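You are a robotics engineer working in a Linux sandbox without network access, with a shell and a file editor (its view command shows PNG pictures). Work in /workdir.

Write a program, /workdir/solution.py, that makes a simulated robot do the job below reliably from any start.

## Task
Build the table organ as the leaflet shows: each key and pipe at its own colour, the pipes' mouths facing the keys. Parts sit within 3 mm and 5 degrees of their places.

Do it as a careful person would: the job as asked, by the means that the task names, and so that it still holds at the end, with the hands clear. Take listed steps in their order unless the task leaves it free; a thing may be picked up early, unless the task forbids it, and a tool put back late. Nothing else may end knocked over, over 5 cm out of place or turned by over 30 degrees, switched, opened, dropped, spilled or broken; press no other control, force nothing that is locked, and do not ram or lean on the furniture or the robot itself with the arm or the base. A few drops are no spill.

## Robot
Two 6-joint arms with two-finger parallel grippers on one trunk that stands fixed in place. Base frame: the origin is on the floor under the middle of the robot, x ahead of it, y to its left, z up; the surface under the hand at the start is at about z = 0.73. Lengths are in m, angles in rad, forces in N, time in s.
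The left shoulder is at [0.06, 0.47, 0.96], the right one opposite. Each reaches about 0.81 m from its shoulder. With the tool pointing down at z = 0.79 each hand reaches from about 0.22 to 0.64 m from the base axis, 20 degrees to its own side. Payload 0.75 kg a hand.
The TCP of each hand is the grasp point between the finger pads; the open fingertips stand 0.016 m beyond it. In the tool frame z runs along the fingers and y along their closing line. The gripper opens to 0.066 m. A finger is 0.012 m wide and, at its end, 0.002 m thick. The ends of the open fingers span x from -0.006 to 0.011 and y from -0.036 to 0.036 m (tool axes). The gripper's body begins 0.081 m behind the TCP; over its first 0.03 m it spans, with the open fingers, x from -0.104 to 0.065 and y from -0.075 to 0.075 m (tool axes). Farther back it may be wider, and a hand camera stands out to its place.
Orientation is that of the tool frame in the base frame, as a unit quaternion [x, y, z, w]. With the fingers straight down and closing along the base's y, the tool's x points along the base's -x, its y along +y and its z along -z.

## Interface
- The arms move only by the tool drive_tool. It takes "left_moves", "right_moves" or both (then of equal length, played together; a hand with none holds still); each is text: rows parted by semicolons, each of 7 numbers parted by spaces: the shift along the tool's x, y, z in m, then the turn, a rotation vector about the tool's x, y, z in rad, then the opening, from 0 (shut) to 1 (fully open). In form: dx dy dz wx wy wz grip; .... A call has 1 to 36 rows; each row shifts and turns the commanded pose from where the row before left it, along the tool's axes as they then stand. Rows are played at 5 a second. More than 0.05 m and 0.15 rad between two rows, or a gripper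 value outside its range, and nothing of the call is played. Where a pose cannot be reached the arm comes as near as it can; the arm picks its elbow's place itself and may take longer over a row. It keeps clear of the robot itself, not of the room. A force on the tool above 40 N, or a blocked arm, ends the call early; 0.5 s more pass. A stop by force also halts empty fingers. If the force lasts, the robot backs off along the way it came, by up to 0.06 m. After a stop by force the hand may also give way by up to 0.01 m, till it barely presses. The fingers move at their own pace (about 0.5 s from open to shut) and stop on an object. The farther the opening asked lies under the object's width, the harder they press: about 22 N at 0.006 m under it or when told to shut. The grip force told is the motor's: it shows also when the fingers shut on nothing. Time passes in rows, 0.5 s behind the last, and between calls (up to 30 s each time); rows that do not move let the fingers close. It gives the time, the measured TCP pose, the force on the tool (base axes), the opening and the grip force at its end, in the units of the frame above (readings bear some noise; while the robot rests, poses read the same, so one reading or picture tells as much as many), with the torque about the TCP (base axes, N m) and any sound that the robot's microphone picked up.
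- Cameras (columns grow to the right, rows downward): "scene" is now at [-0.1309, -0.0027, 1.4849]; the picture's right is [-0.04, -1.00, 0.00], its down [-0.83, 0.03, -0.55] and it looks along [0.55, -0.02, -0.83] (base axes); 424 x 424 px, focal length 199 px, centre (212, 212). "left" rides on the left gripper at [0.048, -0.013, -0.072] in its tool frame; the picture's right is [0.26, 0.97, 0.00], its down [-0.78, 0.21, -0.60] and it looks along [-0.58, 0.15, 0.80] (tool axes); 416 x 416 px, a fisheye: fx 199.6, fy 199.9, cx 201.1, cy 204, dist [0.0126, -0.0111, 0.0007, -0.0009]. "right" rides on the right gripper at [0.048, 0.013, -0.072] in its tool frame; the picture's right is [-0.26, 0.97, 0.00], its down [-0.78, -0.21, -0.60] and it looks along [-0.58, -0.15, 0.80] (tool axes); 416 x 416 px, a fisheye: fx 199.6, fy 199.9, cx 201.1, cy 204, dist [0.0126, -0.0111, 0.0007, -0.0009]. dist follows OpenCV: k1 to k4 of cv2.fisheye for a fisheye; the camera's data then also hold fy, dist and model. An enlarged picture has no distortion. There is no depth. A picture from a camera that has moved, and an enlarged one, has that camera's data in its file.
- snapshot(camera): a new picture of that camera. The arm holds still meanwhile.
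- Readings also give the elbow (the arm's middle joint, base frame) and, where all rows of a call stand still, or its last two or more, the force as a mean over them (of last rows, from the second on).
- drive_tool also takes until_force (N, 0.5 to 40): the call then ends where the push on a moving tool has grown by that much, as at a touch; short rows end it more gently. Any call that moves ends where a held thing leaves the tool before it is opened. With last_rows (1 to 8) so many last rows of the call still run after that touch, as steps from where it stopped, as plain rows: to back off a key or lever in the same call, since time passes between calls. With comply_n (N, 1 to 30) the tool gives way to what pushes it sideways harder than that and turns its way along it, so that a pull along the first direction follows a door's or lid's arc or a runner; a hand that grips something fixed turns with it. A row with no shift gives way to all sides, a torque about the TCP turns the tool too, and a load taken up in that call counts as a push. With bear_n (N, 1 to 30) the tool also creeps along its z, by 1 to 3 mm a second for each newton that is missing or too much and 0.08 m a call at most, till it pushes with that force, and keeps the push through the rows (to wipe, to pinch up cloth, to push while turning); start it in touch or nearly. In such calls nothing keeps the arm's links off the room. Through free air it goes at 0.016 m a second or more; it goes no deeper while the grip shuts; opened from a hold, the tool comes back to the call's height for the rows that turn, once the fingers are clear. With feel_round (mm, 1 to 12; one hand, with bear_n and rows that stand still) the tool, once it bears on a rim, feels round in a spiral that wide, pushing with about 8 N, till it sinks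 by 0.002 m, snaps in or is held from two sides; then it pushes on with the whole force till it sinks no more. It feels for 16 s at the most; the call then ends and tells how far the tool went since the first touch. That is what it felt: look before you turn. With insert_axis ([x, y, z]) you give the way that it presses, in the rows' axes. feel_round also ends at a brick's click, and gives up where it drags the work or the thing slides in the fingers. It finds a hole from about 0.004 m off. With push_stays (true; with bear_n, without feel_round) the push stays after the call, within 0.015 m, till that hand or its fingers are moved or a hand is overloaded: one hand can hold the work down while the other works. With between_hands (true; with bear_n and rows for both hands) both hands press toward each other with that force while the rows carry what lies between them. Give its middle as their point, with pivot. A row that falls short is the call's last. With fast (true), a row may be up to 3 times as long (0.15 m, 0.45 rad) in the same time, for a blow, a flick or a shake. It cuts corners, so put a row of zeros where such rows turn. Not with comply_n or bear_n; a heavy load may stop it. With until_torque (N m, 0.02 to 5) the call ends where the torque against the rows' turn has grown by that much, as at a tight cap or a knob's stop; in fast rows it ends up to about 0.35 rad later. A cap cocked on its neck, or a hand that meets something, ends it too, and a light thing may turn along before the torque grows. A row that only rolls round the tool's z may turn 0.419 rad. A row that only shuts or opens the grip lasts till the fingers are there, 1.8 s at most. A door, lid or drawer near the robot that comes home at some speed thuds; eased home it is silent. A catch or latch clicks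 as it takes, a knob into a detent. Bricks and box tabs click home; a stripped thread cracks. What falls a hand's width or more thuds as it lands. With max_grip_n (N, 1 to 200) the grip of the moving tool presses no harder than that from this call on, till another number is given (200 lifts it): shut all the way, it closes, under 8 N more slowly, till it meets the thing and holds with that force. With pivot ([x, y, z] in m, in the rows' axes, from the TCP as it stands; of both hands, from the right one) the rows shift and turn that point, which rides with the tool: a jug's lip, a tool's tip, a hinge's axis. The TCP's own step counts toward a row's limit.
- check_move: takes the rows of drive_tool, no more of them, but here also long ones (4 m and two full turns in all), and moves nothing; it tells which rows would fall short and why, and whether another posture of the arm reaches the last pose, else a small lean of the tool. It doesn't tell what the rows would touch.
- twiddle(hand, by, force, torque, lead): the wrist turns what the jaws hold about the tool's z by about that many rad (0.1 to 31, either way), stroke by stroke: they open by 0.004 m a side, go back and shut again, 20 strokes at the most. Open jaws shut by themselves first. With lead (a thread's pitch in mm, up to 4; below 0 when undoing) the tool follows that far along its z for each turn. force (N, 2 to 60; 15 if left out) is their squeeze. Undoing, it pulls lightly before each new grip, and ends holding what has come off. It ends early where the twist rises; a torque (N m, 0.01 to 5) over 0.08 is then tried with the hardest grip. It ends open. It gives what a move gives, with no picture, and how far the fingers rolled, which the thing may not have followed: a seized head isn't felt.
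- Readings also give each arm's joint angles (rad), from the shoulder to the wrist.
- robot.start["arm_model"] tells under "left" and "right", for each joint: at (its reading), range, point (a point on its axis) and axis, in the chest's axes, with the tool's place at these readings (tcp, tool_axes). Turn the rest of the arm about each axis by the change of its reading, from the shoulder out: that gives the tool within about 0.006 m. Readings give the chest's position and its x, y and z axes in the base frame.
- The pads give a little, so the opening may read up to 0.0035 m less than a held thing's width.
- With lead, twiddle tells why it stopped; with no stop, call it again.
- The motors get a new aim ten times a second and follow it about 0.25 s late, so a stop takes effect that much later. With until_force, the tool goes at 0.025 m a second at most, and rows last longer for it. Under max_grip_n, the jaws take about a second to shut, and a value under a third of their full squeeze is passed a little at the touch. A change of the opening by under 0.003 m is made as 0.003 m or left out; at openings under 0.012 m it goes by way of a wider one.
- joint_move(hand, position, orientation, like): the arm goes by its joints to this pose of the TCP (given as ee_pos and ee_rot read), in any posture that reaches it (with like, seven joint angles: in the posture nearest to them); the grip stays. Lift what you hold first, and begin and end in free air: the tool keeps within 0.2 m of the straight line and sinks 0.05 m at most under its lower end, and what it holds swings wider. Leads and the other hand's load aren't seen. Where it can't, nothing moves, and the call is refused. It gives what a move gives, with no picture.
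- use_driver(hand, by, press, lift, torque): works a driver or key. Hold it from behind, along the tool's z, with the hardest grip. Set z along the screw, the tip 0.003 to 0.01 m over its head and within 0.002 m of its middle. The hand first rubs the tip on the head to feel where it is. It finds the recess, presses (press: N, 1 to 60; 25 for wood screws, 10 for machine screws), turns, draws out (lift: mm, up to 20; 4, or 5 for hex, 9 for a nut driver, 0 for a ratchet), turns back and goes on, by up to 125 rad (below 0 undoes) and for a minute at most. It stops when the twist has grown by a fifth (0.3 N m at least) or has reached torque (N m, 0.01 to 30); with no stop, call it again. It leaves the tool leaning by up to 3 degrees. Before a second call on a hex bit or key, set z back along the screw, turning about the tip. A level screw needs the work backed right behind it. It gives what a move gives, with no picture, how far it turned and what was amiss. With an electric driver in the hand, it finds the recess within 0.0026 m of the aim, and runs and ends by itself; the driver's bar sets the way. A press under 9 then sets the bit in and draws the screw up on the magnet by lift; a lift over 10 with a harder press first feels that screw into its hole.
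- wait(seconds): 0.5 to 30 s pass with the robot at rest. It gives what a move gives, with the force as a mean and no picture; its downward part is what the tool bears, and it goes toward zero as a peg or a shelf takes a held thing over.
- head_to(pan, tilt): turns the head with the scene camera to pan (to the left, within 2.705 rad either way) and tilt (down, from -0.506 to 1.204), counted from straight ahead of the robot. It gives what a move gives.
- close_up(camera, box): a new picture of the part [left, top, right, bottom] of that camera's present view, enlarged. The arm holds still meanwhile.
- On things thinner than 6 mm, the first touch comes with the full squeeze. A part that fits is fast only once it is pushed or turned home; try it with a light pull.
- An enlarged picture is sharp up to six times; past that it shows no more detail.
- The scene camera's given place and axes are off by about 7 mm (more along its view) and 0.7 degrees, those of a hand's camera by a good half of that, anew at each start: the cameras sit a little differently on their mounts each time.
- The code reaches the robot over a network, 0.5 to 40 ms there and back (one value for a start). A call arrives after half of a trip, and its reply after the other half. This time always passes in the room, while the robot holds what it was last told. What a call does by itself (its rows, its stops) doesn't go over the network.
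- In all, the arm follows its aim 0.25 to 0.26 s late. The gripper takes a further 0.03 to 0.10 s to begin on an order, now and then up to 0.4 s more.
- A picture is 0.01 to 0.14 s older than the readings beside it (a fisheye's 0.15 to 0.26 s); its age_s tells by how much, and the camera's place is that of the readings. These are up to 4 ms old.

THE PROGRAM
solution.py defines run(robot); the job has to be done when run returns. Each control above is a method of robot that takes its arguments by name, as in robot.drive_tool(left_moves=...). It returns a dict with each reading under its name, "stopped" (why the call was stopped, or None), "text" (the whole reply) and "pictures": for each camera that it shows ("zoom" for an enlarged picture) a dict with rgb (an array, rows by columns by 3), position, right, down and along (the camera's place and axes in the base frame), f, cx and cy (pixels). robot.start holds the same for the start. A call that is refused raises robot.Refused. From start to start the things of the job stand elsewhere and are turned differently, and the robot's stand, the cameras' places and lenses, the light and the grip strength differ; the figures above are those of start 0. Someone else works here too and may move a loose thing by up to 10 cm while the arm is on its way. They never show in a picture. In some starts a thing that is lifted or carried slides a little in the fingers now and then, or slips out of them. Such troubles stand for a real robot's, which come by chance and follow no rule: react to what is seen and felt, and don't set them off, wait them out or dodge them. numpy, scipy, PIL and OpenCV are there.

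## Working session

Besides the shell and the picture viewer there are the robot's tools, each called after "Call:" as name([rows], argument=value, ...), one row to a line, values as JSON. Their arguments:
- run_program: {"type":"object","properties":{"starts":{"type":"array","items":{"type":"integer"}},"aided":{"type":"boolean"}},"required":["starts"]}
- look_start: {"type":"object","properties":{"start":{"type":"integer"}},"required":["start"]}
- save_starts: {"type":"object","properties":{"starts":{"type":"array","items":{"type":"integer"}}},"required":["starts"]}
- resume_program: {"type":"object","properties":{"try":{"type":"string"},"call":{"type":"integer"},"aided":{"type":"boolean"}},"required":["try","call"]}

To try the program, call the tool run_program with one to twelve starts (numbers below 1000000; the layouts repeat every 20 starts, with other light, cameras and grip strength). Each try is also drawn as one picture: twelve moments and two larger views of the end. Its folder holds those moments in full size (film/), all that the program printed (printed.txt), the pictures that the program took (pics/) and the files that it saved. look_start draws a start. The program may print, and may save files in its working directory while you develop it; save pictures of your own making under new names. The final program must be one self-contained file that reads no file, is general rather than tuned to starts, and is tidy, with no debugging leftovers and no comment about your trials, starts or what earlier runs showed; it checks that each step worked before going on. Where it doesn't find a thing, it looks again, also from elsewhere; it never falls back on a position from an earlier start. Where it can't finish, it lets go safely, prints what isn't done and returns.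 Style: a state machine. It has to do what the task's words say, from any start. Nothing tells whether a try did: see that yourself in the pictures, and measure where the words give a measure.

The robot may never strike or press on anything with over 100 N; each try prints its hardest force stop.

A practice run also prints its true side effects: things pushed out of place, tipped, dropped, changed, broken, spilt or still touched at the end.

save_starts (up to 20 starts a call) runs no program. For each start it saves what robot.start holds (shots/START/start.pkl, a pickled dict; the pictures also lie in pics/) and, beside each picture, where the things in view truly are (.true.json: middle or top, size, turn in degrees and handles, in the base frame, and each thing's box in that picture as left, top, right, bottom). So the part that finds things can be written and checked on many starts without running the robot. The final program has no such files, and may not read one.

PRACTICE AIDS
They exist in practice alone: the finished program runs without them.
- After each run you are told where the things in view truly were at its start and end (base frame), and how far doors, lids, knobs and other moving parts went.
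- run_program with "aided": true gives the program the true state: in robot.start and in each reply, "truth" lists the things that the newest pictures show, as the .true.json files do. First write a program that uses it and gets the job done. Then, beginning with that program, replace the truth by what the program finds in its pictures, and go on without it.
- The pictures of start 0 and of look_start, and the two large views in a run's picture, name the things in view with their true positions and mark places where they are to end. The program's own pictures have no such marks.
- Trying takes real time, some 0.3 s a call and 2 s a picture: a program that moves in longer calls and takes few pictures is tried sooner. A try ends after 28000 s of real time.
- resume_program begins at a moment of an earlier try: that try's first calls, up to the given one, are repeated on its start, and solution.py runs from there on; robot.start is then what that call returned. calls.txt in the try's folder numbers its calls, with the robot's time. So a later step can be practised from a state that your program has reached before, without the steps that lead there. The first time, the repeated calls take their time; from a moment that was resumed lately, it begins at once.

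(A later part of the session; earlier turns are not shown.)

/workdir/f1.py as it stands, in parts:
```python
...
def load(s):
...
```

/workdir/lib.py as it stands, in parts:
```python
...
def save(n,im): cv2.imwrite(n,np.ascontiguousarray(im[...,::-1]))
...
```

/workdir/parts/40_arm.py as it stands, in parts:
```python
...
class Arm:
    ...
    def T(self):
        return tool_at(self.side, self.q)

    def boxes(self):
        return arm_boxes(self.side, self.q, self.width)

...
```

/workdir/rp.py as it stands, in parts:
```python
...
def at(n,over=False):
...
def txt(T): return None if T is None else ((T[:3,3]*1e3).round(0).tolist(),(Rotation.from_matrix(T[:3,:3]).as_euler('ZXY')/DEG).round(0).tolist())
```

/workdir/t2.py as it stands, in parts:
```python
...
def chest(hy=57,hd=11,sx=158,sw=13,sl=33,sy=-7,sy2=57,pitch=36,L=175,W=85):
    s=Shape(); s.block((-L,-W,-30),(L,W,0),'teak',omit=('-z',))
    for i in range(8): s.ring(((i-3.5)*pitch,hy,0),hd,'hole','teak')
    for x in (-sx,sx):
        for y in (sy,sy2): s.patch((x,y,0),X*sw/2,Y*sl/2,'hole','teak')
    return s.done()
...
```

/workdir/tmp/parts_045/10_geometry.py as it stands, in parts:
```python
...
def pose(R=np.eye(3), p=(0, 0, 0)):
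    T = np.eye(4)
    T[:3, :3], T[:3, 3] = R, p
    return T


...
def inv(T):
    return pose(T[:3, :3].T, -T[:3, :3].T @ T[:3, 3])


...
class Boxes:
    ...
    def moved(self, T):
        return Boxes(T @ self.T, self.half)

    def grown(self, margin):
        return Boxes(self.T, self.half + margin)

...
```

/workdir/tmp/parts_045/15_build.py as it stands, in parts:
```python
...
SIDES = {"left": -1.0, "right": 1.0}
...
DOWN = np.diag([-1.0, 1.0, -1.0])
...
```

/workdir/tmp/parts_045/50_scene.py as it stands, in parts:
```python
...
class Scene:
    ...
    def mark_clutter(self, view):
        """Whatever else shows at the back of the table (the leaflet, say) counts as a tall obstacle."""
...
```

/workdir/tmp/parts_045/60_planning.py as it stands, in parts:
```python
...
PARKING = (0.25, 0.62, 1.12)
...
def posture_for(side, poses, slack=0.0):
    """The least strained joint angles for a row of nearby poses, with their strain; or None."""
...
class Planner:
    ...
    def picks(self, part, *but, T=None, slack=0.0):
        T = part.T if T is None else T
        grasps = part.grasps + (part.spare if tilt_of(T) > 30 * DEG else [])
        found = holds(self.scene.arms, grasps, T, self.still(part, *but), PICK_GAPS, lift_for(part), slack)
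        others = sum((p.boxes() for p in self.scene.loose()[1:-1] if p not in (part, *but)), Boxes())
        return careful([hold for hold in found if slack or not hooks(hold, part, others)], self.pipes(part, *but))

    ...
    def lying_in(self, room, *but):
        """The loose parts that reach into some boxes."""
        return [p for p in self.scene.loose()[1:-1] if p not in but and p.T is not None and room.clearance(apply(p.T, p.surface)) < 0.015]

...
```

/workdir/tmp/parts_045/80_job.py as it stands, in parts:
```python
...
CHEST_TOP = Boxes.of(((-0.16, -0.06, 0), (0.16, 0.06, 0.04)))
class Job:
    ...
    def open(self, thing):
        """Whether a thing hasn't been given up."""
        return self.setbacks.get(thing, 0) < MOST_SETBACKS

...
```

Call:
run_program(starts=[245,258,270,271,272,273,274,275,276,277,278,279])

```text
start 245: the program ran to its end; ended at 1271 s after 1310 calls; force stops 0; side effects: none; picture: runs/046_start245/film.png
truly, at the start (base frame, m): organ wind chest middle [0.493, -0.05, 0.769], turned -90.0 degrees; black key rail middle [0.265, -0.043, 0.748], turned -96.0 degrees; pipe rack board middle [0.352, -0.054, 0.75], turned -98.0 degrees; red organ key middle [0.494, -0.343, 0.738], turned -112.0 degrees; orange organ key middle [0.376, -0.391, 0.738], turned -99.0 degrees; yellow organ key middle [0.425, -0.525, 0.738], turned -41.0 degrees; green organ key middle [0.359, -0.256, 0.738], turned 88.0 degrees; teal organ key middle [0.283, -0.375, 0.738], turned -8.0 degrees; blue organ key middle [0.49, -0.452, 0.738], turned 179.0 degrees; purple organ key middle [0.369, -0.327, 0.738], turned -97.0 degrees; pink organ key middle [0.469, -0.266, 0.738], turned 78.0 degrees; red lipped organ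 pipe middle [0.455, 0.23, 0.841], turned -88.0 degrees; orange lipped organ pipe middle [0.467, 0.346, 0.833], turned -110.0 degrees; yellow lipped organ pipe middle [0.449, 0.172, 0.825], turned -91.0 degrees; green lipped organ pipe middle [0.461, 0.288, 0.821], turned -76.0 degrees; teal lipped organ pipe middle [0.389, 0.295, 0.815], turned -102.0 degrees
truly, at the end (base frame, m): organ wind chest middle [0.493, -0.05, 0.769], turned -90.0 degrees; black key rail middle [0.486, -0.05, 0.805], turned 90.0 degrees; pipe rack board middle [0.549, -0.05, 0.806], turned -90.0 degrees; red organ key middle [0.452, 0.075, 0.804], turned -90.0 degrees; orange organ key middle [0.452, 0.039, 0.804], turned -91.0 degrees; yellow organ key middle [0.452, 0.003, 0.804], turned -90.0 degrees; green organ key middle [0.453, -0.032, 0.804], turned -90.0 degrees; teal organ key middle [0.453, -0.068, 0.804], turned -90.0 degrees; blue organ key middle [0.454, -0.105, 0.804], turned -90.0 degrees; purple organ key middle [0.454, -0.141, 0.804], turned -90.0 degrees; pink organ key middle [0.453, -0.176, 0.804], turned -90.0 degrees; red lipped organ pipe middle [0.547, 0.076, 0.891], turned -90.0 degrees; orange lipped organ pipe middle [0.548, 0.04, 0.883], turned -90.0 degrees; yellow lipped organ pipe middle [0.548, 0.004, 0.875], turned -89.0 degrees; green lipped organ pipe middle [0.548, -0.033, 0.872], turned -90.0 degrees; teal lipped organ pipe middle [0.548, -0.068, 0.865], turned -90.0 degrees
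Setback: the orange pipe doesn't sit right.
Setback: the red pipe doesn't sit right.
The organ is built.

start 258: the program ran to its end; ended at 1532 s after 1449 calls; force stops 0; side effects: none; picture: runs/046_start258/film.png
truly, at the start (base frame, m): organ wind chest middle [0.529, -0.015, 0.769], turned -177.0 degrees; black key rail middle [0.215, 0.072, 0.748], turned -89.0 degrees; pipe rack board middle [0.302, -0.027, 0.75], turned -95.0 degrees; red organ key middle [0.549, -0.377, 0.738], turned 10.0 degrees; orange organ key middle [0.246, -0.388, 0.738], turned -117.0 degrees; yellow organ key middle [0.423, -0.531, 0.738], turned -125.0 degrees; green organ key middle [0.269, -0.292, 0.738], turned -134.0 degrees; teal organ key middle [0.313, -0.526, 0.738], turned 21.0 degrees; blue organ key middle [0.443, -0.394, 0.738], turned -73.0 degrees; purple organ key middle [0.392, -0.334, 0.738], turned 96.0 degrees; pink organ key middle [0.45, -0.236, 0.738], turned -125.0 degrees; red lipped organ pipe middle [0.548, 0.215, 0.841], turned -57.0 degrees; orange lipped organ pipe middle [0.5, 0.321, 0.833], turned -79.0 degrees; yellow lipped organ pipe middle [0.573, 0.163, 0.825], turned -60.0 degrees; green lipped organ pipe middle [0.524, 0.268, 0.821], turned -45.0 degrees; teal lipped organ pipe middle [0.459, 0.239, 0.815], turned -71.0 degrees
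truly, at the end (base frame, m): organ wind chest middle [0.431, -0.019, 0.769], turned 169.0 degrees; black key rail middle [0.433, -0.011, 0.805], turned -11.0 degrees; pipe rack board middle [0.421, -0.074, 0.806], turned -11.0 degrees; red organ key middle [0.563, -0.003, 0.804], turned 169.0 degrees; orange organ key middle [0.528, 0.004, 0.804], turned 169.0 degrees; yellow organ key middle [0.493, 0.011, 0.804], turned 169.0 degrees; green organ key middle [0.457, 0.017, 0.804], turned 169.0 degrees; teal organ key middle [0.421, 0.024, 0.804], turned 169.0 degrees; blue organ key middle [0.386, 0.03, 0.804], turned 169.0 degrees; purple organ key middle [0.351, 0.038, 0.804], turned 169.0 degrees; pink organ key middle [0.316, 0.044, 0.804], turned 169.0 degrees; red lipped organ pipe middle [0.546, -0.096, 0.891], turned 169.0 degrees; orange lipped organ pipe middle [0.51, -0.09, 0.883], turned 169.0 degrees; yellow lipped organ pipe middle [0.475, -0.083, 0.875], turned 169.0 degrees; green lipped organ pipe middle [0.439, -0.076, 0.872], turned 169.0 degrees; teal lipped organ pipe middle [0.403, -0.069, 0.865], turned 169.0 degrees
Setback: the teal key doesn't sit right.
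The organ is built.

start 270: the program ran to its end; ended at 1063 s after 1178 calls; force stops 0; side effects: none; picture: runs/046_start270/film.png
truly, at the start (base frame, m): organ wind chest middle [0.543, -0.15, 0.769], turned -93.0 degrees; black key rail middle [0.317, -0.207, 0.748], turned -90.0 degrees; pipe rack board middle [0.397, -0.115, 0.75], turned -87.0 degrees; red organ key middle [0.666, -0.389, 0.738], turned -109.0 degrees; orange organ key middle [0.324, -0.467, 0.738], turned 18.0 degrees; yellow organ key middle [0.557, -0.582, 0.738], turned -85.0 degrees; green organ key middle [0.401, -0.377, 0.738], turned -95.0 degrees; teal organ key middle [0.458, -0.509, 0.738], turned 50.0 degrees; blue organ key middle [0.633, -0.505, 0.738], turned -45.0 degrees; purple organ key middle [0.416, -0.434, 0.738], turned -77.0 degrees; pink organ key middle [0.554, -0.425, 0.738], turned -90.0 degrees; red lipped organ pipe middle [0.566, 0.153, 0.841], turned -111.0 degrees; orange lipped organ pipe middle [0.623, 0.254, 0.833], turned -133.0 degrees; yellow lipped organ pipe middle [0.537, 0.102, 0.825], turned -114.0 degrees; green lipped organ pipe middle [0.594, 0.203, 0.821], turned -99.0 degrees; teal lipped organ pipe middle [0.532, 0.239, 0.815], turned -125.0 degrees
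truly, at the end (base frame, m): organ wind chest middle [0.543, -0.15, 0.769], turned -93.0 degrees; black key rail middle [0.535, -0.15, 0.805], turned -93.0 degrees; pipe rack board middle [0.599, -0.153, 0.806], turned -93.0 degrees; red organ key middle [0.509, -0.023, 0.804], turned -93.0 degrees; orange organ key middle [0.508, -0.059, 0.804], turned -92.0 degrees; yellow organ key middle [0.505, -0.095, 0.804], turned -93.0 degrees; green organ key middle [0.505, -0.131, 0.804], turned -93.0 degrees; teal organ key middle [0.503, -0.166, 0.804], turned -93.0 degrees; blue organ key middle [0.501, -0.203, 0.804], turned -92.0 degrees; purple organ key middle [0.499, -0.238, 0.804], turned -93.0 degrees; pink organ key middle [0.497, -0.274, 0.804], turned -93.0 degrees; red lipped organ pipe middle [0.605, -0.028, 0.891], turned -93.0 degrees; orange lipped organ pipe middle [0.602, -0.063, 0.883], turned -93.0 degrees; yellow lipped organ pipe middle [0.6, -0.099, 0.875], turned -93.0 degrees; green lipped organ pipe middle [0.599, -0.136, 0.872], turned -93.0 degrees; teal lipped organ pipe middle [0.597, -0.171, 0.865], turned -93.0 degrees
Setback: the red key isn't where it was.
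Setback: the yellow key doesn't go in.
Setback: the pink pipe can't be moved out of the way.
Setback: the pink pipe can't be moved out of the way.
Setback: the pink pipe can't be moved out of the way.
Setback: the pink pipe can't be moved out of the way.
Setback: the pink pipe can't be moved out of the way.
Setback: the pink pipe can't be moved out of the way.
Setback: the pink pipe can't be moved out of the way.
Setback: the pink pipe can't be moved out of the way.
Setback: the purple pipe can't be moved out of the way.
Setback: the purple pipe can't be moved out of the way.
Not in place: purple pipe, pink pipe.

start 271: the program ran to its end; ended at 1656 s after 1658 calls; force stops 0; side effects: none; picture: runs/046_start271/film.png
truly, at the start (base frame, m): organ wind chest middle [0.545, 0.056, 0.769], turned -92.0 degrees; black key rail middle [0.3, 0.069, 0.748], turned -90.0 degrees; pipe rack board middle [0.391, 0.055, 0.75], turned -87.0 degrees; red organ key middle [0.556, -0.237, 0.738], turned -89.0 degrees; orange organ key middle [0.382, -0.287, 0.738], turned -85.0 degrees; yellow organ key middle [0.507, -0.414, 0.738], turned 50.0 degrees; green organ key middle [0.429, -0.174, 0.738], turned 118.0 degrees; teal organ key middle [0.348, -0.392, 0.738], turned 169.0 degrees; blue organ key middle [0.492, -0.339, 0.738], turned -98.0 degrees; purple organ key middle [0.425, -0.241, 0.738], turned -83.0 degrees; pink organ key middle [0.568, -0.175, 0.738], turned -75.0 degrees; red lipped organ pipe middle [0.474, 0.353, 0.841], turned -105.0 degrees; orange lipped organ pipe middle [0.52, 0.46, 0.833], turned -127.0 degrees; yellow lipped organ pipe middle [0.451, 0.3, 0.825], turned -108.0 degrees; green lipped organ pipe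 middle [0.497, 0.406, 0.821], turned -93.0 degrees; teal lipped organ pipe middle [0.431, 0.435, 0.815], turned -119.0 degrees
truly, at the end (base frame, m): organ wind chest middle [0.49, 0.05, 0.769], turned -95.0 degrees; black key rail middle [0.482, 0.051, 0.805], turned -95.0 degrees; pipe rack board middle [0.545, 0.044, 0.806], turned -95.0 degrees; red organ key middle [0.463, 0.18, 0.804], turned -96.0 degrees; orange organ key middle [0.458, 0.144, 0.804], turned -96.0 degrees; yellow organ key middle [0.455, 0.108, 0.804], turned -96.0 degrees; green organ key middle [0.451, 0.073, 0.804], turned -96.0 degrees; teal organ key middle [0.448, 0.036, 0.804], turned -95.0 degrees; blue organ key middle [0.445, 0.0, 0.804], turned -95.0 degrees; purple organ key middle [0.442, -0.036, 0.804], turned -96.0 degrees; pink organ key middle [0.439, -0.071, 0.804], turned -96.0 degrees; red lipped organ pipe middle [0.557, 0.17, 0.891], turned -95.0 degrees; orange lipped organ pipe middle [0.553, 0.134, 0.883], turned -96.0 degrees; yellow lipped organ pipe middle [0.549, 0.099, 0.875], turned -96.0 degrees; green lipped organ pipe middle [0.546, 0.062, 0.872], turned -95.0 degrees; teal lipped organ pipe middle [0.542, 0.026, 0.865], turned -95.0 degrees
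Setback: the red key can't be taken to its place as it is held.
Setback: the green pipe doesn't sit right.
The organ is built.

start 272: the program ran to its end; ended at 1313 s after 1349 calls; force stops 0; side effects: none; picture: runs/046_start272/film.png
truly, at the start (base frame, m): organ wind chest middle [0.526, -0.037, 0.769], turned -89.0 degrees; black key rail middle [0.318, 0.0, 0.748], turned -86.0 degrees; pipe rack board middle [0.38, 0.002, 0.75], turned -90.0 degrees; red organ key middle [0.542, -0.348, 0.738], turned -92.0 degrees; orange organ key middle [0.344, -0.412, 0.738], turned -69.0 degrees; yellow organ key middle [0.582, -0.556, 0.738], turned 53.0 degrees; green organ key middle [0.429, -0.282, 0.738], turned -50.0 degrees; teal organ key middle [0.463, -0.578, 0.738], turned 148.0 degrees; blue organ key middle [0.485, -0.47, 0.738], turned 147.0 degrees; purple organ key middle [0.357, -0.357, 0.738], turned -92.0 degrees; pink organ key middle [0.551, -0.278, 0.738], turned -96.0 degrees; red lipped organ pipe middle [0.604, 0.309, 0.841], turned -66.0 degrees; orange lipped organ pipe middle [0.571, 0.421, 0.833], turned -88.0 degrees; yellow lipped organ pipe middle [0.62, 0.253, 0.825], turned -69.0 degrees; green lipped organ pipe middle [0.587, 0.364, 0.821], turned -54.0 degrees; teal lipped organ pipe middle [0.518, 0.345, 0.815], turned -80.0 degrees
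truly, at the end (base frame, m): organ wind chest middle [0.527, -0.037, 0.769], turned -89.0 degrees; black key rail middle [0.518, -0.037, 0.805], turned -89.0 degrees; pipe rack board middle [0.582, -0.036, 0.806], turned -89.0 degrees; red organ key middle [0.484, 0.088, 0.804], turned -89.0 degrees; orange organ key middle [0.484, 0.053, 0.804], turned -89.0 degrees; yellow organ key middle [0.486, 0.016, 0.804], turned -89.0 degrees; green organ key middle [0.486, -0.019, 0.804], turned -88.0 degrees; teal organ key middle [0.488, -0.056, 0.804], turned -89.0 degrees; blue organ key middle [0.488, -0.093, 0.804], turned -89.0 degrees; purple organ key middle [0.488, -0.128, 0.804], turned -89.0 degrees; pink organ key middle [0.49, -0.163, 0.804], turned -89.0 degrees; red lipped organ pipe middle [0.579, 0.09, 0.891], turned -88.0 degrees; orange lipped organ pipe middle [0.58, 0.054, 0.883], turned -88.0 degrees; yellow lipped organ pipe middle [0.58, 0.018, 0.875], turned -89.0 degrees; green lipped organ pipe middle [0.581, -0.018, 0.872], turned -89.0 degrees; teal lipped organ pipe middle [0.582, -0.054, 0.865], turned -89.0 degrees
Setback: the red key can't be taken to its place as it is held.
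Setback: the orange key isn't where it was.
The organ is built.

start 273: the program ran to its end; ended at 1332 s after 1346 calls; force stops 0; side effects: none; picture: runs/046_start273/film.png
truly, at the start (base frame, m): organ wind chest middle [0.461, -0.056, 0.769], turned -90.0 degrees; black key rail middle [0.275, -0.03, 0.748], turned -93.0 degrees; pipe rack board middle [0.335, -0.059, 0.75], turned -90.0 degrees; red organ key middle [0.502, -0.338, 0.738], turned -74.0 degrees; orange organ key middle [0.35, -0.406, 0.738], turned -79.0 degrees; yellow organ key middle [0.547, -0.533, 0.738], turned 140.0 degrees; green organ key middle [0.382, -0.277, 0.738], turned -91.0 degrees; teal organ key middle [0.438, -0.516, 0.738], turned -99.0 degrees; blue organ key middle [0.483, -0.387, 0.738], turned -93.0 degrees; purple organ key middle [0.325, -0.347, 0.738], turned -82.0 degrees; pink organ key middle [0.545, -0.281, 0.738], turned -78.0 degrees; red lipped organ pipe middle [0.585, 0.275, 0.841], turned -56.0 degrees; orange lipped organ pipe middle [0.533, 0.379, 0.833], turned -78.0 degrees; yellow lipped organ pipe middle [0.61, 0.223, 0.825], turned -59.0 degrees; green lipped organ pipe middle [0.559, 0.327, 0.821], turned -44.0 degrees; teal lipped organ pipe middle [0.494, 0.295, 0.815], turned -70.0 degrees
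truly, at the end (base frame, m): organ wind chest middle [0.461, -0.056, 0.769], turned -90.0 degrees; black key rail middle [0.453, -0.056, 0.805], turned 90.0 degrees; pipe rack board middle [0.517, -0.056, 0.806], turned 90.0 degrees; red organ key middle [0.421, 0.07, 0.804], turned -90.0 degrees; orange organ key middle [0.421, 0.035, 0.804], turned -90.0 degrees; yellow organ key middle [0.421, -0.001, 0.804], turned -90.0 degrees; green organ key middle [0.421, -0.037, 0.804], turned -90.0 degrees; teal organ key middle [0.421, -0.074, 0.804], turned -90.0 degrees; blue organ key middle [0.421, -0.109, 0.804], turned -90.0 degrees; purple organ key middle [0.42, -0.146, 0.804], turned -90.0 degrees; pink organ key middle [0.42, -0.182, 0.804], turned -90.0 degrees; red lipped organ pipe middle [0.516, 0.07, 0.891], turned -90.0 degrees; orange lipped organ pipe middle [0.515, 0.034, 0.883], turned -90.0 degrees; yellow lipped organ pipe middle [0.516, -0.001, 0.875], turned -90.0 degrees; green lipped organ pipe middle [0.515, -0.038, 0.872], turned -90.0 degrees; teal lipped organ pipe middle [0.516, -0.074, 0.865], turned -90.0 degrees
Setback: the red key doesn't go in.
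The organ is built.

start 274: the program ran to its end; ended at 1456 s after 1432 calls; force stops 0; side effects: none; picture: runs/046_start274/film.png
truly, at the start (base frame, m): organ wind chest middle [0.551, 0.0, 0.769], turned 156.0 degrees; black key rail middle [0.24, 0.034, 0.748], turned -92.0 degrees; pipe rack board middle [0.299, -0.08, 0.75], turned -92.0 degrees; red organ key middle [0.464, -0.342, 0.738], turned -96.0 degrees; orange organ key middle [0.25, -0.441, 0.738], turned 176.0 degrees; yellow organ key middle [0.457, -0.453, 0.738], turned 95.0 degrees; green organ key middle [0.275, -0.28, 0.738], turned -84.0 degrees; teal organ key middle [0.441, -0.534, 0.738], turned 73.0 degrees; blue organ key middle [0.432, -0.397, 0.738], turned -89.0 degrees; purple organ key middle [0.247, -0.326, 0.738], turned -91.0 degrees; pink organ key middle [0.375, -0.218, 0.738], turned -30.0 degrees; red lipped organ pipe middle [0.401, 0.301, 0.841], turned -70.0 degrees; orange lipped organ pipe middle [0.377, 0.415, 0.833], turned -92.0 degrees; yellow lipped organ pipe middle [0.414, 0.244, 0.825], turned -73.0 degrees; green lipped organ pipe middle [0.39, 0.357, 0.821], turned -58.0 degrees; teal lipped organ pipe middle [0.319, 0.343, 0.815], turned -84.0 degrees
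truly, at the end (base frame, m): organ wind chest middle [0.477, 0.022, 0.769], turned 163.0 degrees; black key rail middle [0.479, 0.03, 0.805], turned -17.0 degrees; pipe rack board middle [0.46, -0.031, 0.806], turned 163.0 degrees; red organ key middle [0.609, 0.023, 0.804], turned 163.0 degrees; orange organ key middle [0.574, 0.035, 0.804], turned 163.0 degrees; yellow organ key middle [0.54, 0.046, 0.804], turned 165.0 degrees; green organ key middle [0.505, 0.055, 0.804], turned 163.0 degrees; teal organ key middle [0.472, 0.066, 0.804], turned 164.0 degrees; blue organ key middle [0.437, 0.076, 0.804], turned 163.0 degrees; purple organ key middle [0.403, 0.087, 0.804], turned 163.0 degrees; pink organ key middle [0.368, 0.097, 0.804], turned 163.0 degrees; red lipped organ pipe middle [0.578, -0.066, 0.891], turned 163.0 degrees; orange lipped organ pipe middle [0.547, -0.056, 0.883], turned 164.0 degrees; yellow lipped organ pipe middle [0.512, -0.045, 0.875], turned 163.0 degrees; green lipped organ pipe middle [0.478, -0.035, 0.872], turned 163.0 degrees; teal lipped organ pipe middle [0.444, -0.024, 0.865], turned 163.0 degrees
Setback: the red key can't be taken to its place as it is held.
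The organ is built.

start 275: the program ran to its end; ended at 1400 s after 1454 calls; force stops 0; side effects: none; picture: runs/046_start275/film.png
truly, at the start (base frame, m): organ wind chest middle [0.469, 0.015, 0.769], turned -90.0 degrees; black key rail middle [0.273, 0.045, 0.748], turned -89.0 degrees; pipe rack board middle [0.346, -0.025, 0.75], turned -91.0 degrees; red organ key middle [0.504, -0.297, 0.738], turned -93.0 degrees; orange organ key middle [0.342, -0.362, 0.738], turned -64.0 degrees; yellow organ key middle [0.573, -0.452, 0.738], turned -130.0 degrees; green organ key middle [0.309, -0.233, 0.738], turned -75.0 degrees; teal organ key middle [0.436, -0.507, 0.738], turned -51.0 degrees; blue organ key middle [0.596, -0.283, 0.738], turned -177.0 degrees; purple organ key middle [0.378, -0.297, 0.738], turned -83.0 degrees; pink organ key middle [0.502, -0.222, 0.738], turned -113.0 degrees; red lipped organ pipe middle [0.598, 0.343, 0.841], turned -68.0 degrees; orange lipped organ pipe middle [0.569, 0.456, 0.833], turned -90.0 degrees; yellow lipped organ pipe middle [0.612, 0.287, 0.825], turned -71.0 degrees; green lipped organ pipe middle [0.584, 0.399, 0.821], turned -56.0 degrees; teal lipped organ pipe middle [0.514, 0.382, 0.815], turned -82.0 degrees
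truly, at the end (base frame, m): organ wind chest middle [0.47, 0.014, 0.769], turned -90.0 degrees; black key rail middle [0.462, 0.013, 0.805], turned 90.0 degrees; pipe rack board middle [0.526, 0.013, 0.806], turned -91.0 degrees; red organ key middle [0.431, 0.14, 0.804], turned -91.0 degrees; orange organ key middle [0.43, 0.105, 0.804], turned -91.0 degrees; yellow organ key middle [0.43, 0.068, 0.804], turned -90.0 degrees; green organ key middle [0.43, 0.032, 0.804], turned -91.0 degrees; teal organ key middle [0.431, -0.005, 0.804], turned -90.0 degrees; blue organ key middle [0.43, -0.04, 0.804], turned -91.0 degrees; purple organ key middle [0.429, -0.076, 0.804], turned -91.0 degrees; pink organ key middle [0.429, -0.112, 0.804], turned -90.0 degrees; red lipped organ pipe middle [0.526, 0.139, 0.891], turned -90.0 degrees; orange lipped organ pipe middle [0.526, 0.103, 0.883], turned -90.0 degrees; yellow lipped organ pipe middle [0.525, 0.067, 0.875], turned -90.0 degrees; green lipped organ pipe middle [0.524, 0.032, 0.872], turned -91.0 degrees; teal lipped organ pipe middle [0.525, -0.005, 0.865], turned -91.0 degrees
Setback: the red key isn't where it was.
Setback: the right arm was stopped: stopped (right hand): the held thing left the tool; the commanded pose is now the measured one.
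The organ is built.

start 276: the program ran to its end; ended at 1346 s after 1360 calls; force stops 0; side effects: none; picture: runs/046_start276/film.png
truly, at the start (base frame, m): organ wind chest middle [0.482, 0.014, 0.769], turned -83.0 degrees; black key rail middle [0.255, -0.033, 0.748], turned -89.0 degrees; pipe rack board middle [0.322, -0.031, 0.75], turned -91.0 degrees; red organ key middle [0.488, -0.298, 0.738], turned -86.0 degrees; orange organ key middle [0.397, -0.391, 0.738], turned -172.0 degrees; yellow organ key middle [0.561, -0.487, 0.738], turned 5.0 degrees; green organ key middle [0.311, -0.24, 0.738], turned -86.0 degrees; teal organ key middle [0.302, -0.416, 0.738], turned -165.0 degrees; blue organ key middle [0.507, -0.359, 0.738], turned -105.0 degrees; purple organ key middle [0.334, -0.293, 0.738], turned -84.0 degrees; pink organ key middle [0.467, -0.217, 0.738], turned -94.0 degrees; red lipped organ pipe middle [0.488, 0.345, 0.841], turned -73.0 degrees; orange lipped organ pipe middle [0.47, 0.46, 0.833], turned -95.0 degrees; yellow lipped organ pipe middle [0.496, 0.287, 0.825], turned -76.0 degrees; green lipped organ pipe middle [0.479, 0.402, 0.821], turned -61.0 degrees; teal lipped organ pipe middle [0.408, 0.391, 0.815], turned -87.0 degrees
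truly, at the end (base frame, m): organ wind chest middle [0.482, 0.013, 0.769], turned -83.0 degrees; black key rail middle [0.474, 0.011, 0.805], turned -83.0 degrees; pipe rack board middle [0.538, 0.02, 0.806], turned -83.0 degrees; red organ key middle [0.427, 0.133, 0.804], turned -83.0 degrees; orange organ key middle [0.431, 0.096, 0.804], turned -83.0 degrees; yellow organ key middle [0.437, 0.061, 0.804], turned -82.0 degrees; green organ key middle [0.441, 0.025, 0.804], turned -83.0 degrees; teal organ key middle [0.445, -0.01, 0.804], turned -82.0 degrees; blue organ key middle [0.45, -0.045, 0.804], turned -83.0 degrees; purple organ key middle [0.455, -0.081, 0.804], turned -83.0 degrees; pink organ key middle [0.458, -0.116, 0.804], turned -83.0 degrees; red lipped organ pipe middle [0.521, 0.145, 0.891], turned -82.0 degrees; orange lipped organ pipe middle [0.525, 0.109, 0.883], turned -82.0 degrees; yellow lipped organ pipe middle [0.53, 0.074, 0.875], turned -83.0 degrees; green lipped organ pipe middle [0.534, 0.038, 0.872], turned -82.0 degrees; teal lipped organ pipe middle [0.539, 0.002, 0.865], turned -82.0 degrees
Setback: the red key can't be taken to its place as it is held.
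Setback: the key rail doesn't go in.
The organ is built.

start 277: the program ran to its end; ended at 1322 s after 1337 calls; force stops 0; side effects: none; picture: runs/046_start277/film.png
truly, at the start (base frame, m): organ wind chest middle [0.441, -0.096, 0.769], turned -88.0 degrees; black key rail middle [0.24, -0.09, 0.748], turned -89.0 degrees; pipe rack board middle [0.299, -0.12, 0.75], turned -89.0 degrees; red organ key middle [0.477, -0.391, 0.738], turned -80.0 degrees; orange organ key middle [0.345, -0.51, 0.738], turned -96.0 degrees; yellow organ key middle [0.476, -0.53, 0.738], turned -108.0 degrees; green organ key middle [0.288, -0.335, 0.738], turned -96.0 degrees; teal organ key middle [0.23, -0.453, 0.738], turned -17.0 degrees; blue organ key middle [0.465, -0.459, 0.738], turned -65.0 degrees; purple organ key middle [0.354, -0.413, 0.738], turned -112.0 degrees; pink organ key middle [0.466, -0.325, 0.738], turned -106.0 degrees; red lipped organ pipe middle [0.36, 0.249, 0.841], turned -64.0 degrees; orange lipped organ pipe middle [0.324, 0.36, 0.833], turned -86.0 degrees; yellow lipped organ pipe middle [0.377, 0.193, 0.825], turned -67.0 degrees; green lipped organ pipe middle [0.342, 0.304, 0.821], turned -52.0 degrees; teal lipped organ pipe middle [0.273, 0.283, 0.815], turned -78.0 degrees
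truly, at the end (base frame, m): organ wind chest middle [0.441, -0.096, 0.769], turned -88.0 degrees; black key rail middle [0.433, -0.096, 0.805], turned -88.0 degrees; pipe rack board middle [0.497, -0.095, 0.806], turned -88.0 degrees; red organ key middle [0.395, 0.028, 0.804], turned -88.0 degrees; orange organ key middle [0.397, -0.007, 0.804], turned -88.0 degrees; yellow organ key middle [0.398, -0.044, 0.804], turned -87.0 degrees; green organ key middle [0.4, -0.08, 0.804], turned -88.0 degrees; teal organ key middle [0.402, -0.117, 0.804], turned -88.0 degrees; blue organ key middle [0.403, -0.151, 0.804], turned -88.0 degrees; purple organ key middle [0.404, -0.188, 0.804], turned -88.0 degrees; pink organ key middle [0.406, -0.224, 0.804], turned -88.0 degrees; red lipped organ pipe middle [0.49, 0.031, 0.891], turned -87.0 degrees; orange lipped organ pipe middle [0.491, -0.005, 0.883], turned -87.0 degrees; yellow lipped organ pipe middle [0.493, -0.04, 0.875], turned -87.0 degrees; green lipped organ pipe middle [0.495, -0.076, 0.872], turned -88.0 degrees; teal lipped organ pipe middle [0.496, -0.112, 0.865], turned -88.0 degrees
Setback: the red key isn't where it was.
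Setback: the yellow pipe doesn't sit right.
Setback: the red pipe doesn't sit right.
The organ is built.

start 278: the program ran to its end; ended at 1536 s after 1484 calls; force stops 0; side effects: none; picture: runs/046_start278/film.png
truly, at the start (base frame, m): organ wind chest middle [0.529, -0.015, 0.769], turned -176.0 degrees; black key rail middle [0.215, 0.072, 0.748], turned -89.0 degrees; pipe rack board middle [0.302, -0.027, 0.75], turned -95.0 degrees; red organ key middle [0.549, -0.377, 0.738], turned 10.0 degrees; orange organ key middle [0.246, -0.388, 0.738], turned -117.0 degrees; yellow organ key middle [0.423, -0.531, 0.738], turned -125.0 degrees; green organ key middle [0.269, -0.292, 0.738], turned -134.0 degrees; teal organ key middle [0.313, -0.526, 0.738], turned 21.0 degrees; blue organ key middle [0.443, -0.394, 0.738], turned -73.0 degrees; purple organ key middle [0.392, -0.333, 0.738], turned 96.0 degrees; pink organ key middle [0.45, -0.236, 0.738], turned -125.0 degrees; red lipped organ pipe middle [0.548, 0.216, 0.841], turned -57.0 degrees; orange lipped organ pipe middle [0.5, 0.322, 0.833], turned -79.0 degrees; yellow lipped organ pipe middle [0.573, 0.163, 0.825], turned -60.0 degrees; green lipped organ pipe middle [0.524, 0.268, 0.821], turned -45.0 degrees; teal lipped organ pipe middle [0.459, 0.239, 0.815], turned -71.0 degrees
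truly, at the end (base frame, m): organ wind chest middle [0.432, -0.018, 0.769], turned 169.0 degrees; black key rail middle [0.434, -0.011, 0.805], turned 169.0 degrees; pipe rack board middle [0.422, -0.073, 0.806], turned 169.0 degrees; red organ key middle [0.564, -0.002, 0.804], turned 169.0 degrees; orange organ key middle [0.527, 0.004, 0.804], turned 169.0 degrees; yellow organ key middle [0.493, 0.011, 0.804], turned 169.0 degrees; green organ key middle [0.458, 0.017, 0.804], turned 169.0 degrees; teal organ key middle [0.421, 0.024, 0.804], turned 169.0 degrees; blue organ key middle [0.387, 0.031, 0.804], turned 169.0 degrees; purple organ key middle [0.351, 0.038, 0.804], turned 170.0 degrees; pink organ key middle [0.316, 0.045, 0.804], turned 169.0 degrees; red lipped organ pipe middle [0.545, -0.094, 0.891], turned 170.0 degrees; orange lipped organ pipe middle [0.511, -0.088, 0.883], turned 169.0 degrees; yellow lipped organ pipe middle [0.475, -0.082, 0.875], turned 170.0 degrees; green lipped organ pipe middle [0.44, -0.075, 0.872], turned 169.0 degrees; teal lipped organ pipe middle [0.405, -0.069, 0.865], turned 169.0 degrees
Setback: the red key doesn't go in.
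Setback: the blue key doesn't go in.
Setback: the blue pipe doesn't sit right.
Setback: the teal pipe doesn't sit right.
The organ is built.

start 279: the program ran to its end; ended at 1383 s after 1371 calls; force stops 0; side effects: none; picture: runs/046_start279/film.png
truly, at the start (base frame, m): organ wind chest middle [0.484, 0.017, 0.769], turned -88.0 degrees; black key rail middle [0.249, -0.061, 0.748], turned -90.0 degrees; pipe rack board middle [0.298, 0.025, 0.75], turned -91.0 degrees; red organ key middle [0.601, -0.286, 0.738], turned -5.0 degrees; orange organ key middle [0.313, -0.347, 0.738], turned -110.0 degrees; yellow organ key middle [0.545, -0.481, 0.738], turned 125.0 degrees; green organ key middle [0.365, -0.217, 0.738], turned 100.0 degrees; teal organ key middle [0.325, -0.402, 0.738], turned 89.0 degrees; blue organ key middle [0.547, -0.391, 0.738], turned -124.0 degrees; purple organ key middle [0.428, -0.335, 0.738], turned -105.0 degrees; pink organ key middle [0.475, -0.246, 0.738], turned 93.0 degrees; red lipped organ pipe middle [0.512, 0.322, 0.841], turned -74.0 degrees; orange lipped organ pipe middle [0.497, 0.438, 0.833], turned -96.0 degrees; yellow lipped organ pipe middle [0.52, 0.265, 0.825], turned -77.0 degrees; green lipped organ pipe middle [0.505, 0.379, 0.821], turned -62.0 degrees; teal lipped organ pipe middle [0.433, 0.371, 0.815], turned -88.0 degrees
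truly, at the end (base frame, m): organ wind chest middle [0.484, 0.017, 0.769], turned -88.0 degrees; black key rail middle [0.476, 0.016, 0.805], turned -88.0 degrees; pipe rack board middle [0.54, 0.018, 0.806], turned -88.0 degrees; red organ key middle [0.439, 0.142, 0.804], turned -88.0 degrees; orange organ key middle [0.44, 0.106, 0.804], turned -88.0 degrees; yellow organ key middle [0.442, 0.07, 0.804], turned -88.0 degrees; green organ key middle [0.442, 0.033, 0.804], turned -88.0 degrees; teal organ key middle [0.444, -0.004, 0.804], turned -87.0 degrees; blue organ key middle [0.447, -0.039, 0.804], turned -88.0 degrees; purple organ key middle [0.448, -0.074, 0.804], turned -88.0 degrees; pink organ key middle [0.449, -0.11, 0.804], turned -87.0 degrees; red lipped organ pipe middle [0.534, 0.144, 0.891], turned -88.0 degrees; orange lipped organ pipe middle [0.534, 0.109, 0.883], turned -88.0 degrees; yellow lipped organ pipe middle [0.536, 0.072, 0.875], turned -88.0 degrees; green lipped organ pipe middle [0.537, 0.036, 0.872], turned -88.0 degrees; teal lipped organ pipe middle [0.539, 0.0, 0.865], turned -88.0 degrees
Setback: the red key can't be taken to its place as it is held.
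Setback: the right arm was stopped: stopped in row 8 (right hand): the held thing left the tool; the commanded pose is now the measured one.
Setback: the purple key doesn't go in.
The organ is built.
```

```bash
cd /workdir && grep -n "" runs/046_start270/full.txt | tail -n 48 | cut -c1-210; python - <<'E'
import pickle,glob,numpy as np
S=[]
for f in sorted(glob.glob('/workdir/runs/046_*/log.pkl')):
    s=np.array(pickle.load(open(f,'rb'))['steps'],float); S.append(s); print(f[-16:-8],len(s),'along max %.1f min %.1f'%(s[:,2].max(),s[:,2].min()),'norm max %.1f'%s[:,3].max())
S=np.vstack(S); print(np.percentile(S[:,2],[1,10,50,90,99,99.9]).round(1),np.percentile(S[:,3],[50,90,99,99.9]).round(1))
E
```

```text
178:[1034 974s] blue pipe: right tip[  0.   0. 111.] z[-0.8  0.  -0.6] x[-0.6  0.   0.8] q[0.9 1.1 0.8 0.6 0.6 2.4] gap16 cost0.80
179:  closed [1047] w20.8 off [-0.8  0.6  0.3 -0.   0.  -0.1]
180:  next [1050] right tip[  0.  -0. 110.] z[-0.8  0.  -0.6] x[-0.6 -0.   0.8] q[0.2 0.8 1.1 0.9 1.2 1.5] gap14 cost0.66
181:   1058 [-2.4 -0.9 61.8] [-2.5 -0.8 61.8] rot [-0.2 -0.1  0.2] 0.97 0.87 0.91 0.90 
182:   1062 [-0.   1.  48.7] [ 0.1  0.9 48.7] rot [ 0.2  0.2 -0. ] 0.81 0.81 0.92 0.88 
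183:   1067 [ 0.2  0.3 44.6] [ 0.1  0.2 44.6] rot [ 0.1 -0.2  0.2] 0.84 0.85 0.89 0.90 
184:   1071 [-0.4  0.4 -0.1] [-0.3  0.4 -0.1] rot [ 0.1  0.3 -0.4] 0.97 0.90 0.95 0.82 
185:   onchest 1075 blue pipe [-0.  -0.  -0.1 -0.   0.2 -0.5] 0.80/85 0.81/86 
186:Setback: the pink pipe can't be moved out of the way.
187:survey [1086] missing [] chest [ 547.38 -147.08] -92.5
188:Setback: the pink pipe can't be moved out of the way.
189:survey [1092] missing [] chest [ 547.38 -147.08] -92.5
190:Setback: the pink pipe can't be moved out of the way.
191:survey [1098] missing [] chest [ 547.37 -147.08] -92.5
192:Setback: the pink pipe can't be moved out of the way.
193:survey [1104] missing [] chest [ 547.36 -147.07] -92.5
194:Setback: the pink pipe can't be moved out of the way.
195:survey [1110] missing [] chest [ 547.38 -147.09] -92.5
196:Setback: the pink pipe can't be moved out of the way.
197:survey [1116] missing [] chest [ 547.38 -147.07] -92.5
198:Setback: the pink pipe can't be moved out of the way.
199:survey [1122] missing [] chest [ 547.36 -147.08] -92.5
200:Setback: the pink pipe can't be moved out of the way.
201:survey [1128] missing [] chest [ 547.37 -147.08] -92.5
202:Setback: the purple pipe can't be moved out of the way.
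203:survey [1134] missing [] chest [ 547.36 -147.08] -92.5
204:Setback: the purple pipe can't be moved out of the way.
205:survey [1140] missing [] chest [ 547.37 -147.08] -92.5
206:Setback: the purple pipe can't be moved out of the way.
207:survey [1146] missing [] chest [ 547.37 -147.08] -92.5
208:Setback: the purple pipe can't be moved out of the way.
209:survey [1152] missing [] chest [ 547.37 -147.09] -92.5
210:Setback: the purple pipe can't be moved out of the way.
211:survey [1158] missing [] chest [ 547.37 -147.07] -92.5
212:Setback: the purple pipe can't be moved out of the way.
213:survey [1164] missing [] chest [ 547.37 -147.07] -92.5
214:Setback: the purple pipe can't be moved out of the way.
215:survey [1170] missing [] chest [ 547.36 -147.08] -92.5
216:Setback: the purple pipe can't be moved out of the way.
217:survey [1176] missing [] chest [ 547.38 -147.08] -92.5
218:   onchest 1177 red pipe [ 0.1  0.1  0.1 -0.2  0.  -0.3] 0.91/138 0.91/138 
219:   onchest 1177 orange pipe [ 0.1  0.2  0.2  0.2 -0.   0.1] 0.84/121 0.84/120 
220:   onchest 1177 yellow pipe [ 0.1  0.3  0.2  0.2 -0.   0.7] 0.84/114 0.84/114 
221:   onchest 1177 green pipe [ 0.1  0.1  0.1 -0.1  0.2  0.4] 0.85/78 0.85/78 
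222:   onchest 1177 teal pipe [-0.1  0.1  0.1 -0.2 -0.  -0.9] 0.84/70 0.82/69 
223:   onchest 1177 blue pipe [-0.1  0.1 -0.   0.  -0.1 -0.9] 0.83/86 0.81/88 
224:Not in place: purple pipe, pink pipe.
225:real 1342s cpu 194s
start245 101 along max 3.2 min -3.3 norm max 3.5
start258 107 along max 3.7 min -2.6 norm max 3.7
start270 89 along max 2.6 min -4.2 norm max 4.9
start271 133 along max 3.4 min -4.7 norm max 5.0
start272 104 along max 3.7 min -5.8 norm max 5.9
start273 108 along max 2.0 min -2.7 norm max 3.5
start274 112 along max 4.2 min -5.2 norm max 5.7
start275 111 along max 2.8 min -4.1 norm max 4.4
start276 106 along max 2.7 min -5.2 norm max 6.0
start277 104 along max 2.8 min -4.1 norm max 4.7
start278 114 along max 2.2 min -3.9 norm max 4.6
start279 105 along max 3.3 min -3.3 norm max 4.4
[-3.6 -1.3  0.1  1.2  2.6  3.7] [1.2 2.7 4.4 5.8]
```

View /workdir/runs/046_start270/film.png

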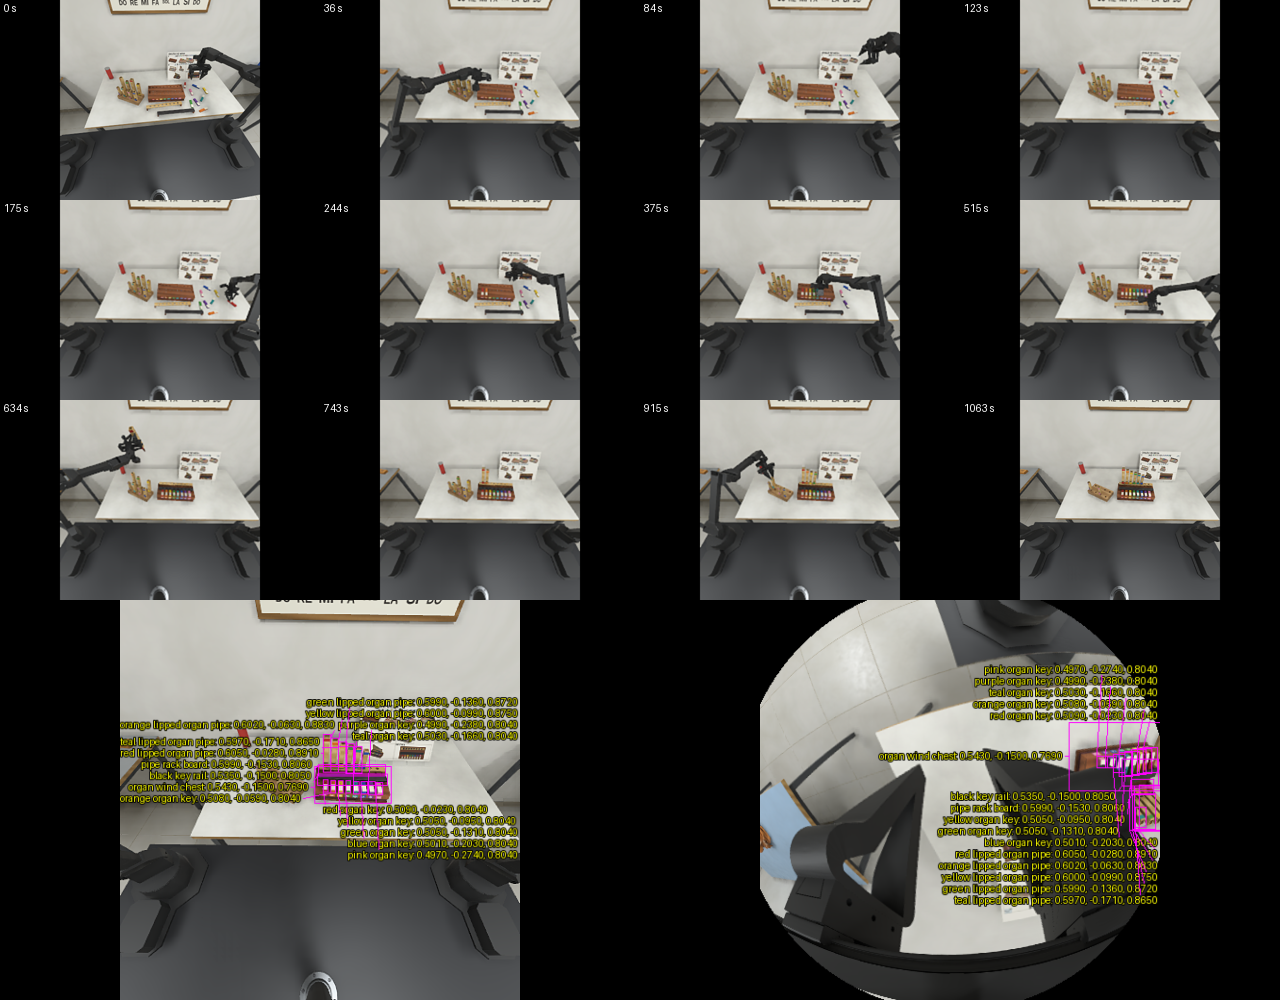

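```bash
cd /workdir && grep -n "pipe\|survey\|looked" runs/046_start270/full.txt | grep -v "onchest" | tail -n 52 | head -n 22 | cut -c1-200; cat t45.py | head -30; cat rp.py | head -60
```

```text
1:   nofit 13 purple pipe 0.40 36
2:survey [13] missing [] chest [ 552.58 -151.42] -93.2
4:survey [78] missing ['purple pipe'] chest [ 547.39 -147.24] -92.5
5:looked [82] missing []
8:survey [106] missing [] chest [ 547.4  -147.24] -92.5
12:survey [142] missing [] chest [ 547.38 -147.24] -92.5
112:[622 560s] pipe rack: right tip[ 0.  0. 31.] z[ 0.5  0.  -0.9] x[0.9 0.  0.5] q[0.6 0.6 1.8 0.8 0.6 1.5] gap16 cost0.12
124:[679 607s] red pipe: left tip[  0.  -5. 175.] z[ 0.   1.  -0.2] x[-0.   0.2  1. ] q[ 0.7  0.5  1.9 -2.7  0.8 -0.3] gap16 cost0.83
132:[725 658s] orange pipe: left tip[  0.   0. 177.] z[ 0.   0.8 -0.6] x[-0.  -0.6 -0.8] q[ 0.2  0.5  1.6  1.   0.5 -1.3] gap16 cost0.33
144:[808 745s] yellow pipe: right tip[  0.   0. 163.] z[-0.9  0.  -0.4] x[-0.4  0.   0.9] q[0.8 1.  0.9 1.2 0.4 1.8] gap16 cost0.82
152:[857 788s] green pipe: left tip[  0.   0. 155.] z[ 0.8  0.  -0.6] x[0.6 0.  0.8] q[0.2 0.9 0.8 0.9 1.4 1.4] gap16 cost0.55
167:[954 885s] teal pipe: left tip[  0.   0. 140.] z[ 0.3  0.  -0.9] x[0.9 0.  0.3] q[0.3 0.8 1.  0.3 1.5 1.2] gap16 cost0.18
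178:[1034 974s] blue pipe: right tip[  0.   0. 111.] z[-0.8  0.  -0.6] x[-0.6  0.   0.8] q[0.9 1.1 0.8 0.6 0.6 2.4] gap16 cost0.80
186:Setback: the pink pipe can't be moved out of the way.
187:survey [1086] missing [] chest [ 547.38 -147.08] -92.5
188:Setback: the pink pipe can't be moved out of the way.
189:survey [1092] missing [] chest [ 547.38 -147.08] -92.5
190:Setback: the pink pipe can't be moved out of the way.
191:survey [1098] missing [] chest [ 547.37 -147.08] -92.5
192:Setback: the pink pipe can't be moved out of the way.
193:survey [1104] missing [] chest [ 547.36 -147.07] -92.5
194:Setback: the pink pipe can't be moved out of the way.
import sys
A=sys.argv[1:]; ims=[]
for a in A:
    r,n=a.split(':'); n=int(n); sys.argv=['',r]
    exec(open('show.py').read().split("if __name__")[0])
    ims.append(np.hstack([loadpic(picfile(k))['rgb'] for k in(n-2,n-1,n)]))
im=np.vstack(ims); save('tmp/show.png',cv2.resize(im,None,fx=1300/im.shape[1],fy=1300/im.shape[1],interpolation=cv2.INTER_AREA))
# replay: exec after setting sys.argv[1]=RUN.START ; at(n) -> worker, view
import sys,re; ARG=sys.argv[:]
exec(open('show.py').read().rsplit("if __name__",1)[0])
class FR: pass
TXT=open(run+'/full.txt').read()
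def at(n,over=False):
    R=FR(); R.start=pickle.load(open('shots/%d/start.pkl'%(int(ARG[1].split('.')[1])%20),'rb')); w=Worker(R); sc=w.scene; sc.white=L['fits'][0]['white']; sc.calibrated=True; sc.clutter=Boxes()
    line=re.search(r'calibrated \[\d+\] (.*)',TXT)[1]; v=np.array(re.findall(r'-?\d+\.?\d*',line),float)*1e-3
    for k,a in enumerate(sc.arms):
        a.offset=v[6*k:6*k+6]; a.mount=CAMERA_MOUNTS[a.side]@from_twist(v[12+6*k:18+6*k])
        M=[m for m in L['moves'] if m[0]==a.side and m[5]<=n]; a.read=M[-1][3]
    sc.head_error=from_twist(v[24:30]); P={t.name:t for t in sc.loose()}
    for f in L['fits']:
        if f['pic']<=n and f['ok']: P[f['name']].T=f['cam']@f['T']
    for p in sc.parts:
        if p.T is not None and in_place(p,inv(sc.chest.T)@p.T): p.seat=inv(sc.chest.T)@p.T
    sc.head=viewof(_pc[0])
    if over or 1:
        m=int(re.findall(r"survey \[(\d+)\]",TXT)[1]); tiles=[loadpic(picfile(m-2+k)) for k in range(3)]; sc.mark_deck(sc.from_head({**tiles[0],"rgb":np.hstack([t["rgb"] for t in tiles])}))
    if over:
        tiles=[loadpic(picfile(n-2+k)) for k in range(3)]; return w,sc.from_head({**tiles[0],'rgb':np.hstack([t['rgb'] for t in tiles])})
    view=viewof(n)
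    if view.from_afar: return w,sc.from_head(view.picture)
    a=sc.arms['right' in picfile(n)]; view.T,view.cov=a.T@a.mount,HAND_ERROR
    return w,view
def txt(T): return None if T is None else ((T[:3,3]*1e3).round(0).tolist(),(Rotation.from_matrix(T[:3,:3]).as_euler('ZXY')/DEG).round(0).tolist())
```

```bash
cd /workdir && cat > t72.py <<'E'
exec(open('rp.py').read())
w,view=at(1086,True); sc=w.scene; pl=w.planner
for a in sc.arms: a.read=posture_for(a.side,[pose(DOWN,np.array(PARKING)*(1,-SIDES[a.side],1))])[1][0]-a.offset
sc.mark_clutter(view)
P={p.name:p for p in sc.parts}
for n in ('purple pipe','pink pipe'):
    p=P[n]; print(n,txt(p.T),'in stand',txt(inv(sc.stand.T)@p.T),p.seat is None,len(pl.picks(p)),len(pl.picks(p,slack=.7)),[x.name for x in pl.lying_in(p.boxes().grown(.04),p)])
print('stand',txt(sc.stand.T)); print([x.name for x in pl.lying_in(CHEST_TOP.moved(sc.chest.T))])
print(len(pl.picks(P['purple pipe'],P['pink pipe'])),len(pl.picks(P['pink pipe'],P['purple pipe'])))
print(sc.clutter.T[:,:3,3].round(2)[::3].tolist())
save('tmp/show.png',view.picture['rgb'] if hasattr(view,'picture') else view.image)
E
python t72.py 46.270; grep -n "purple pipe\|pink pipe" runs/046_start270/full.txt | head -5
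```

```text
purple pipe ([564.0, 292.0, 736.0], [-138.0, 0.0, -0.0]) in stand ([-87.0, -36.0, 7.0], [-19.0, 0.0, -0.0]) True 0 83 ['pink pipe']
pink pipe ([563.0, 292.0, 736.0], [-134.0, 0.0, -0.0]) in stand ([-87.0, -36.0, 7.0], [-15.0, 0.0, -0.0]) True 0 80 ['purple pipe']
stand ([553.0, 199.0, 729.0], [-119.0, -0.0, 0.0])
['blue pipe', 'teal pipe']
77 79
[[0.86, -0.58, 0.77], [0.84, -0.55, 0.77], [0.84, -0.52, 0.77], [0.84, -0.49, 0.77], [0.84, -0.46, 0.77], [0.84, -0.43, 0.77], [0.85, -0.4, 0.77], [0.84, -0.37, 0.77], [0.84, -0.34, 0.77], [0.84, -0.31, 0.77]]
1:   nofit 13 purple pipe 0.40 36
4:survey [78] missing ['purple pipe'] chest [ 547.39 -147.24] -92.5
186:Setback: the pink pipe can't be moved out of the way.
188:Setback: the pink pipe can't be moved out of the way.
190:Setback: the pink pipe can't be moved out of the way.
```

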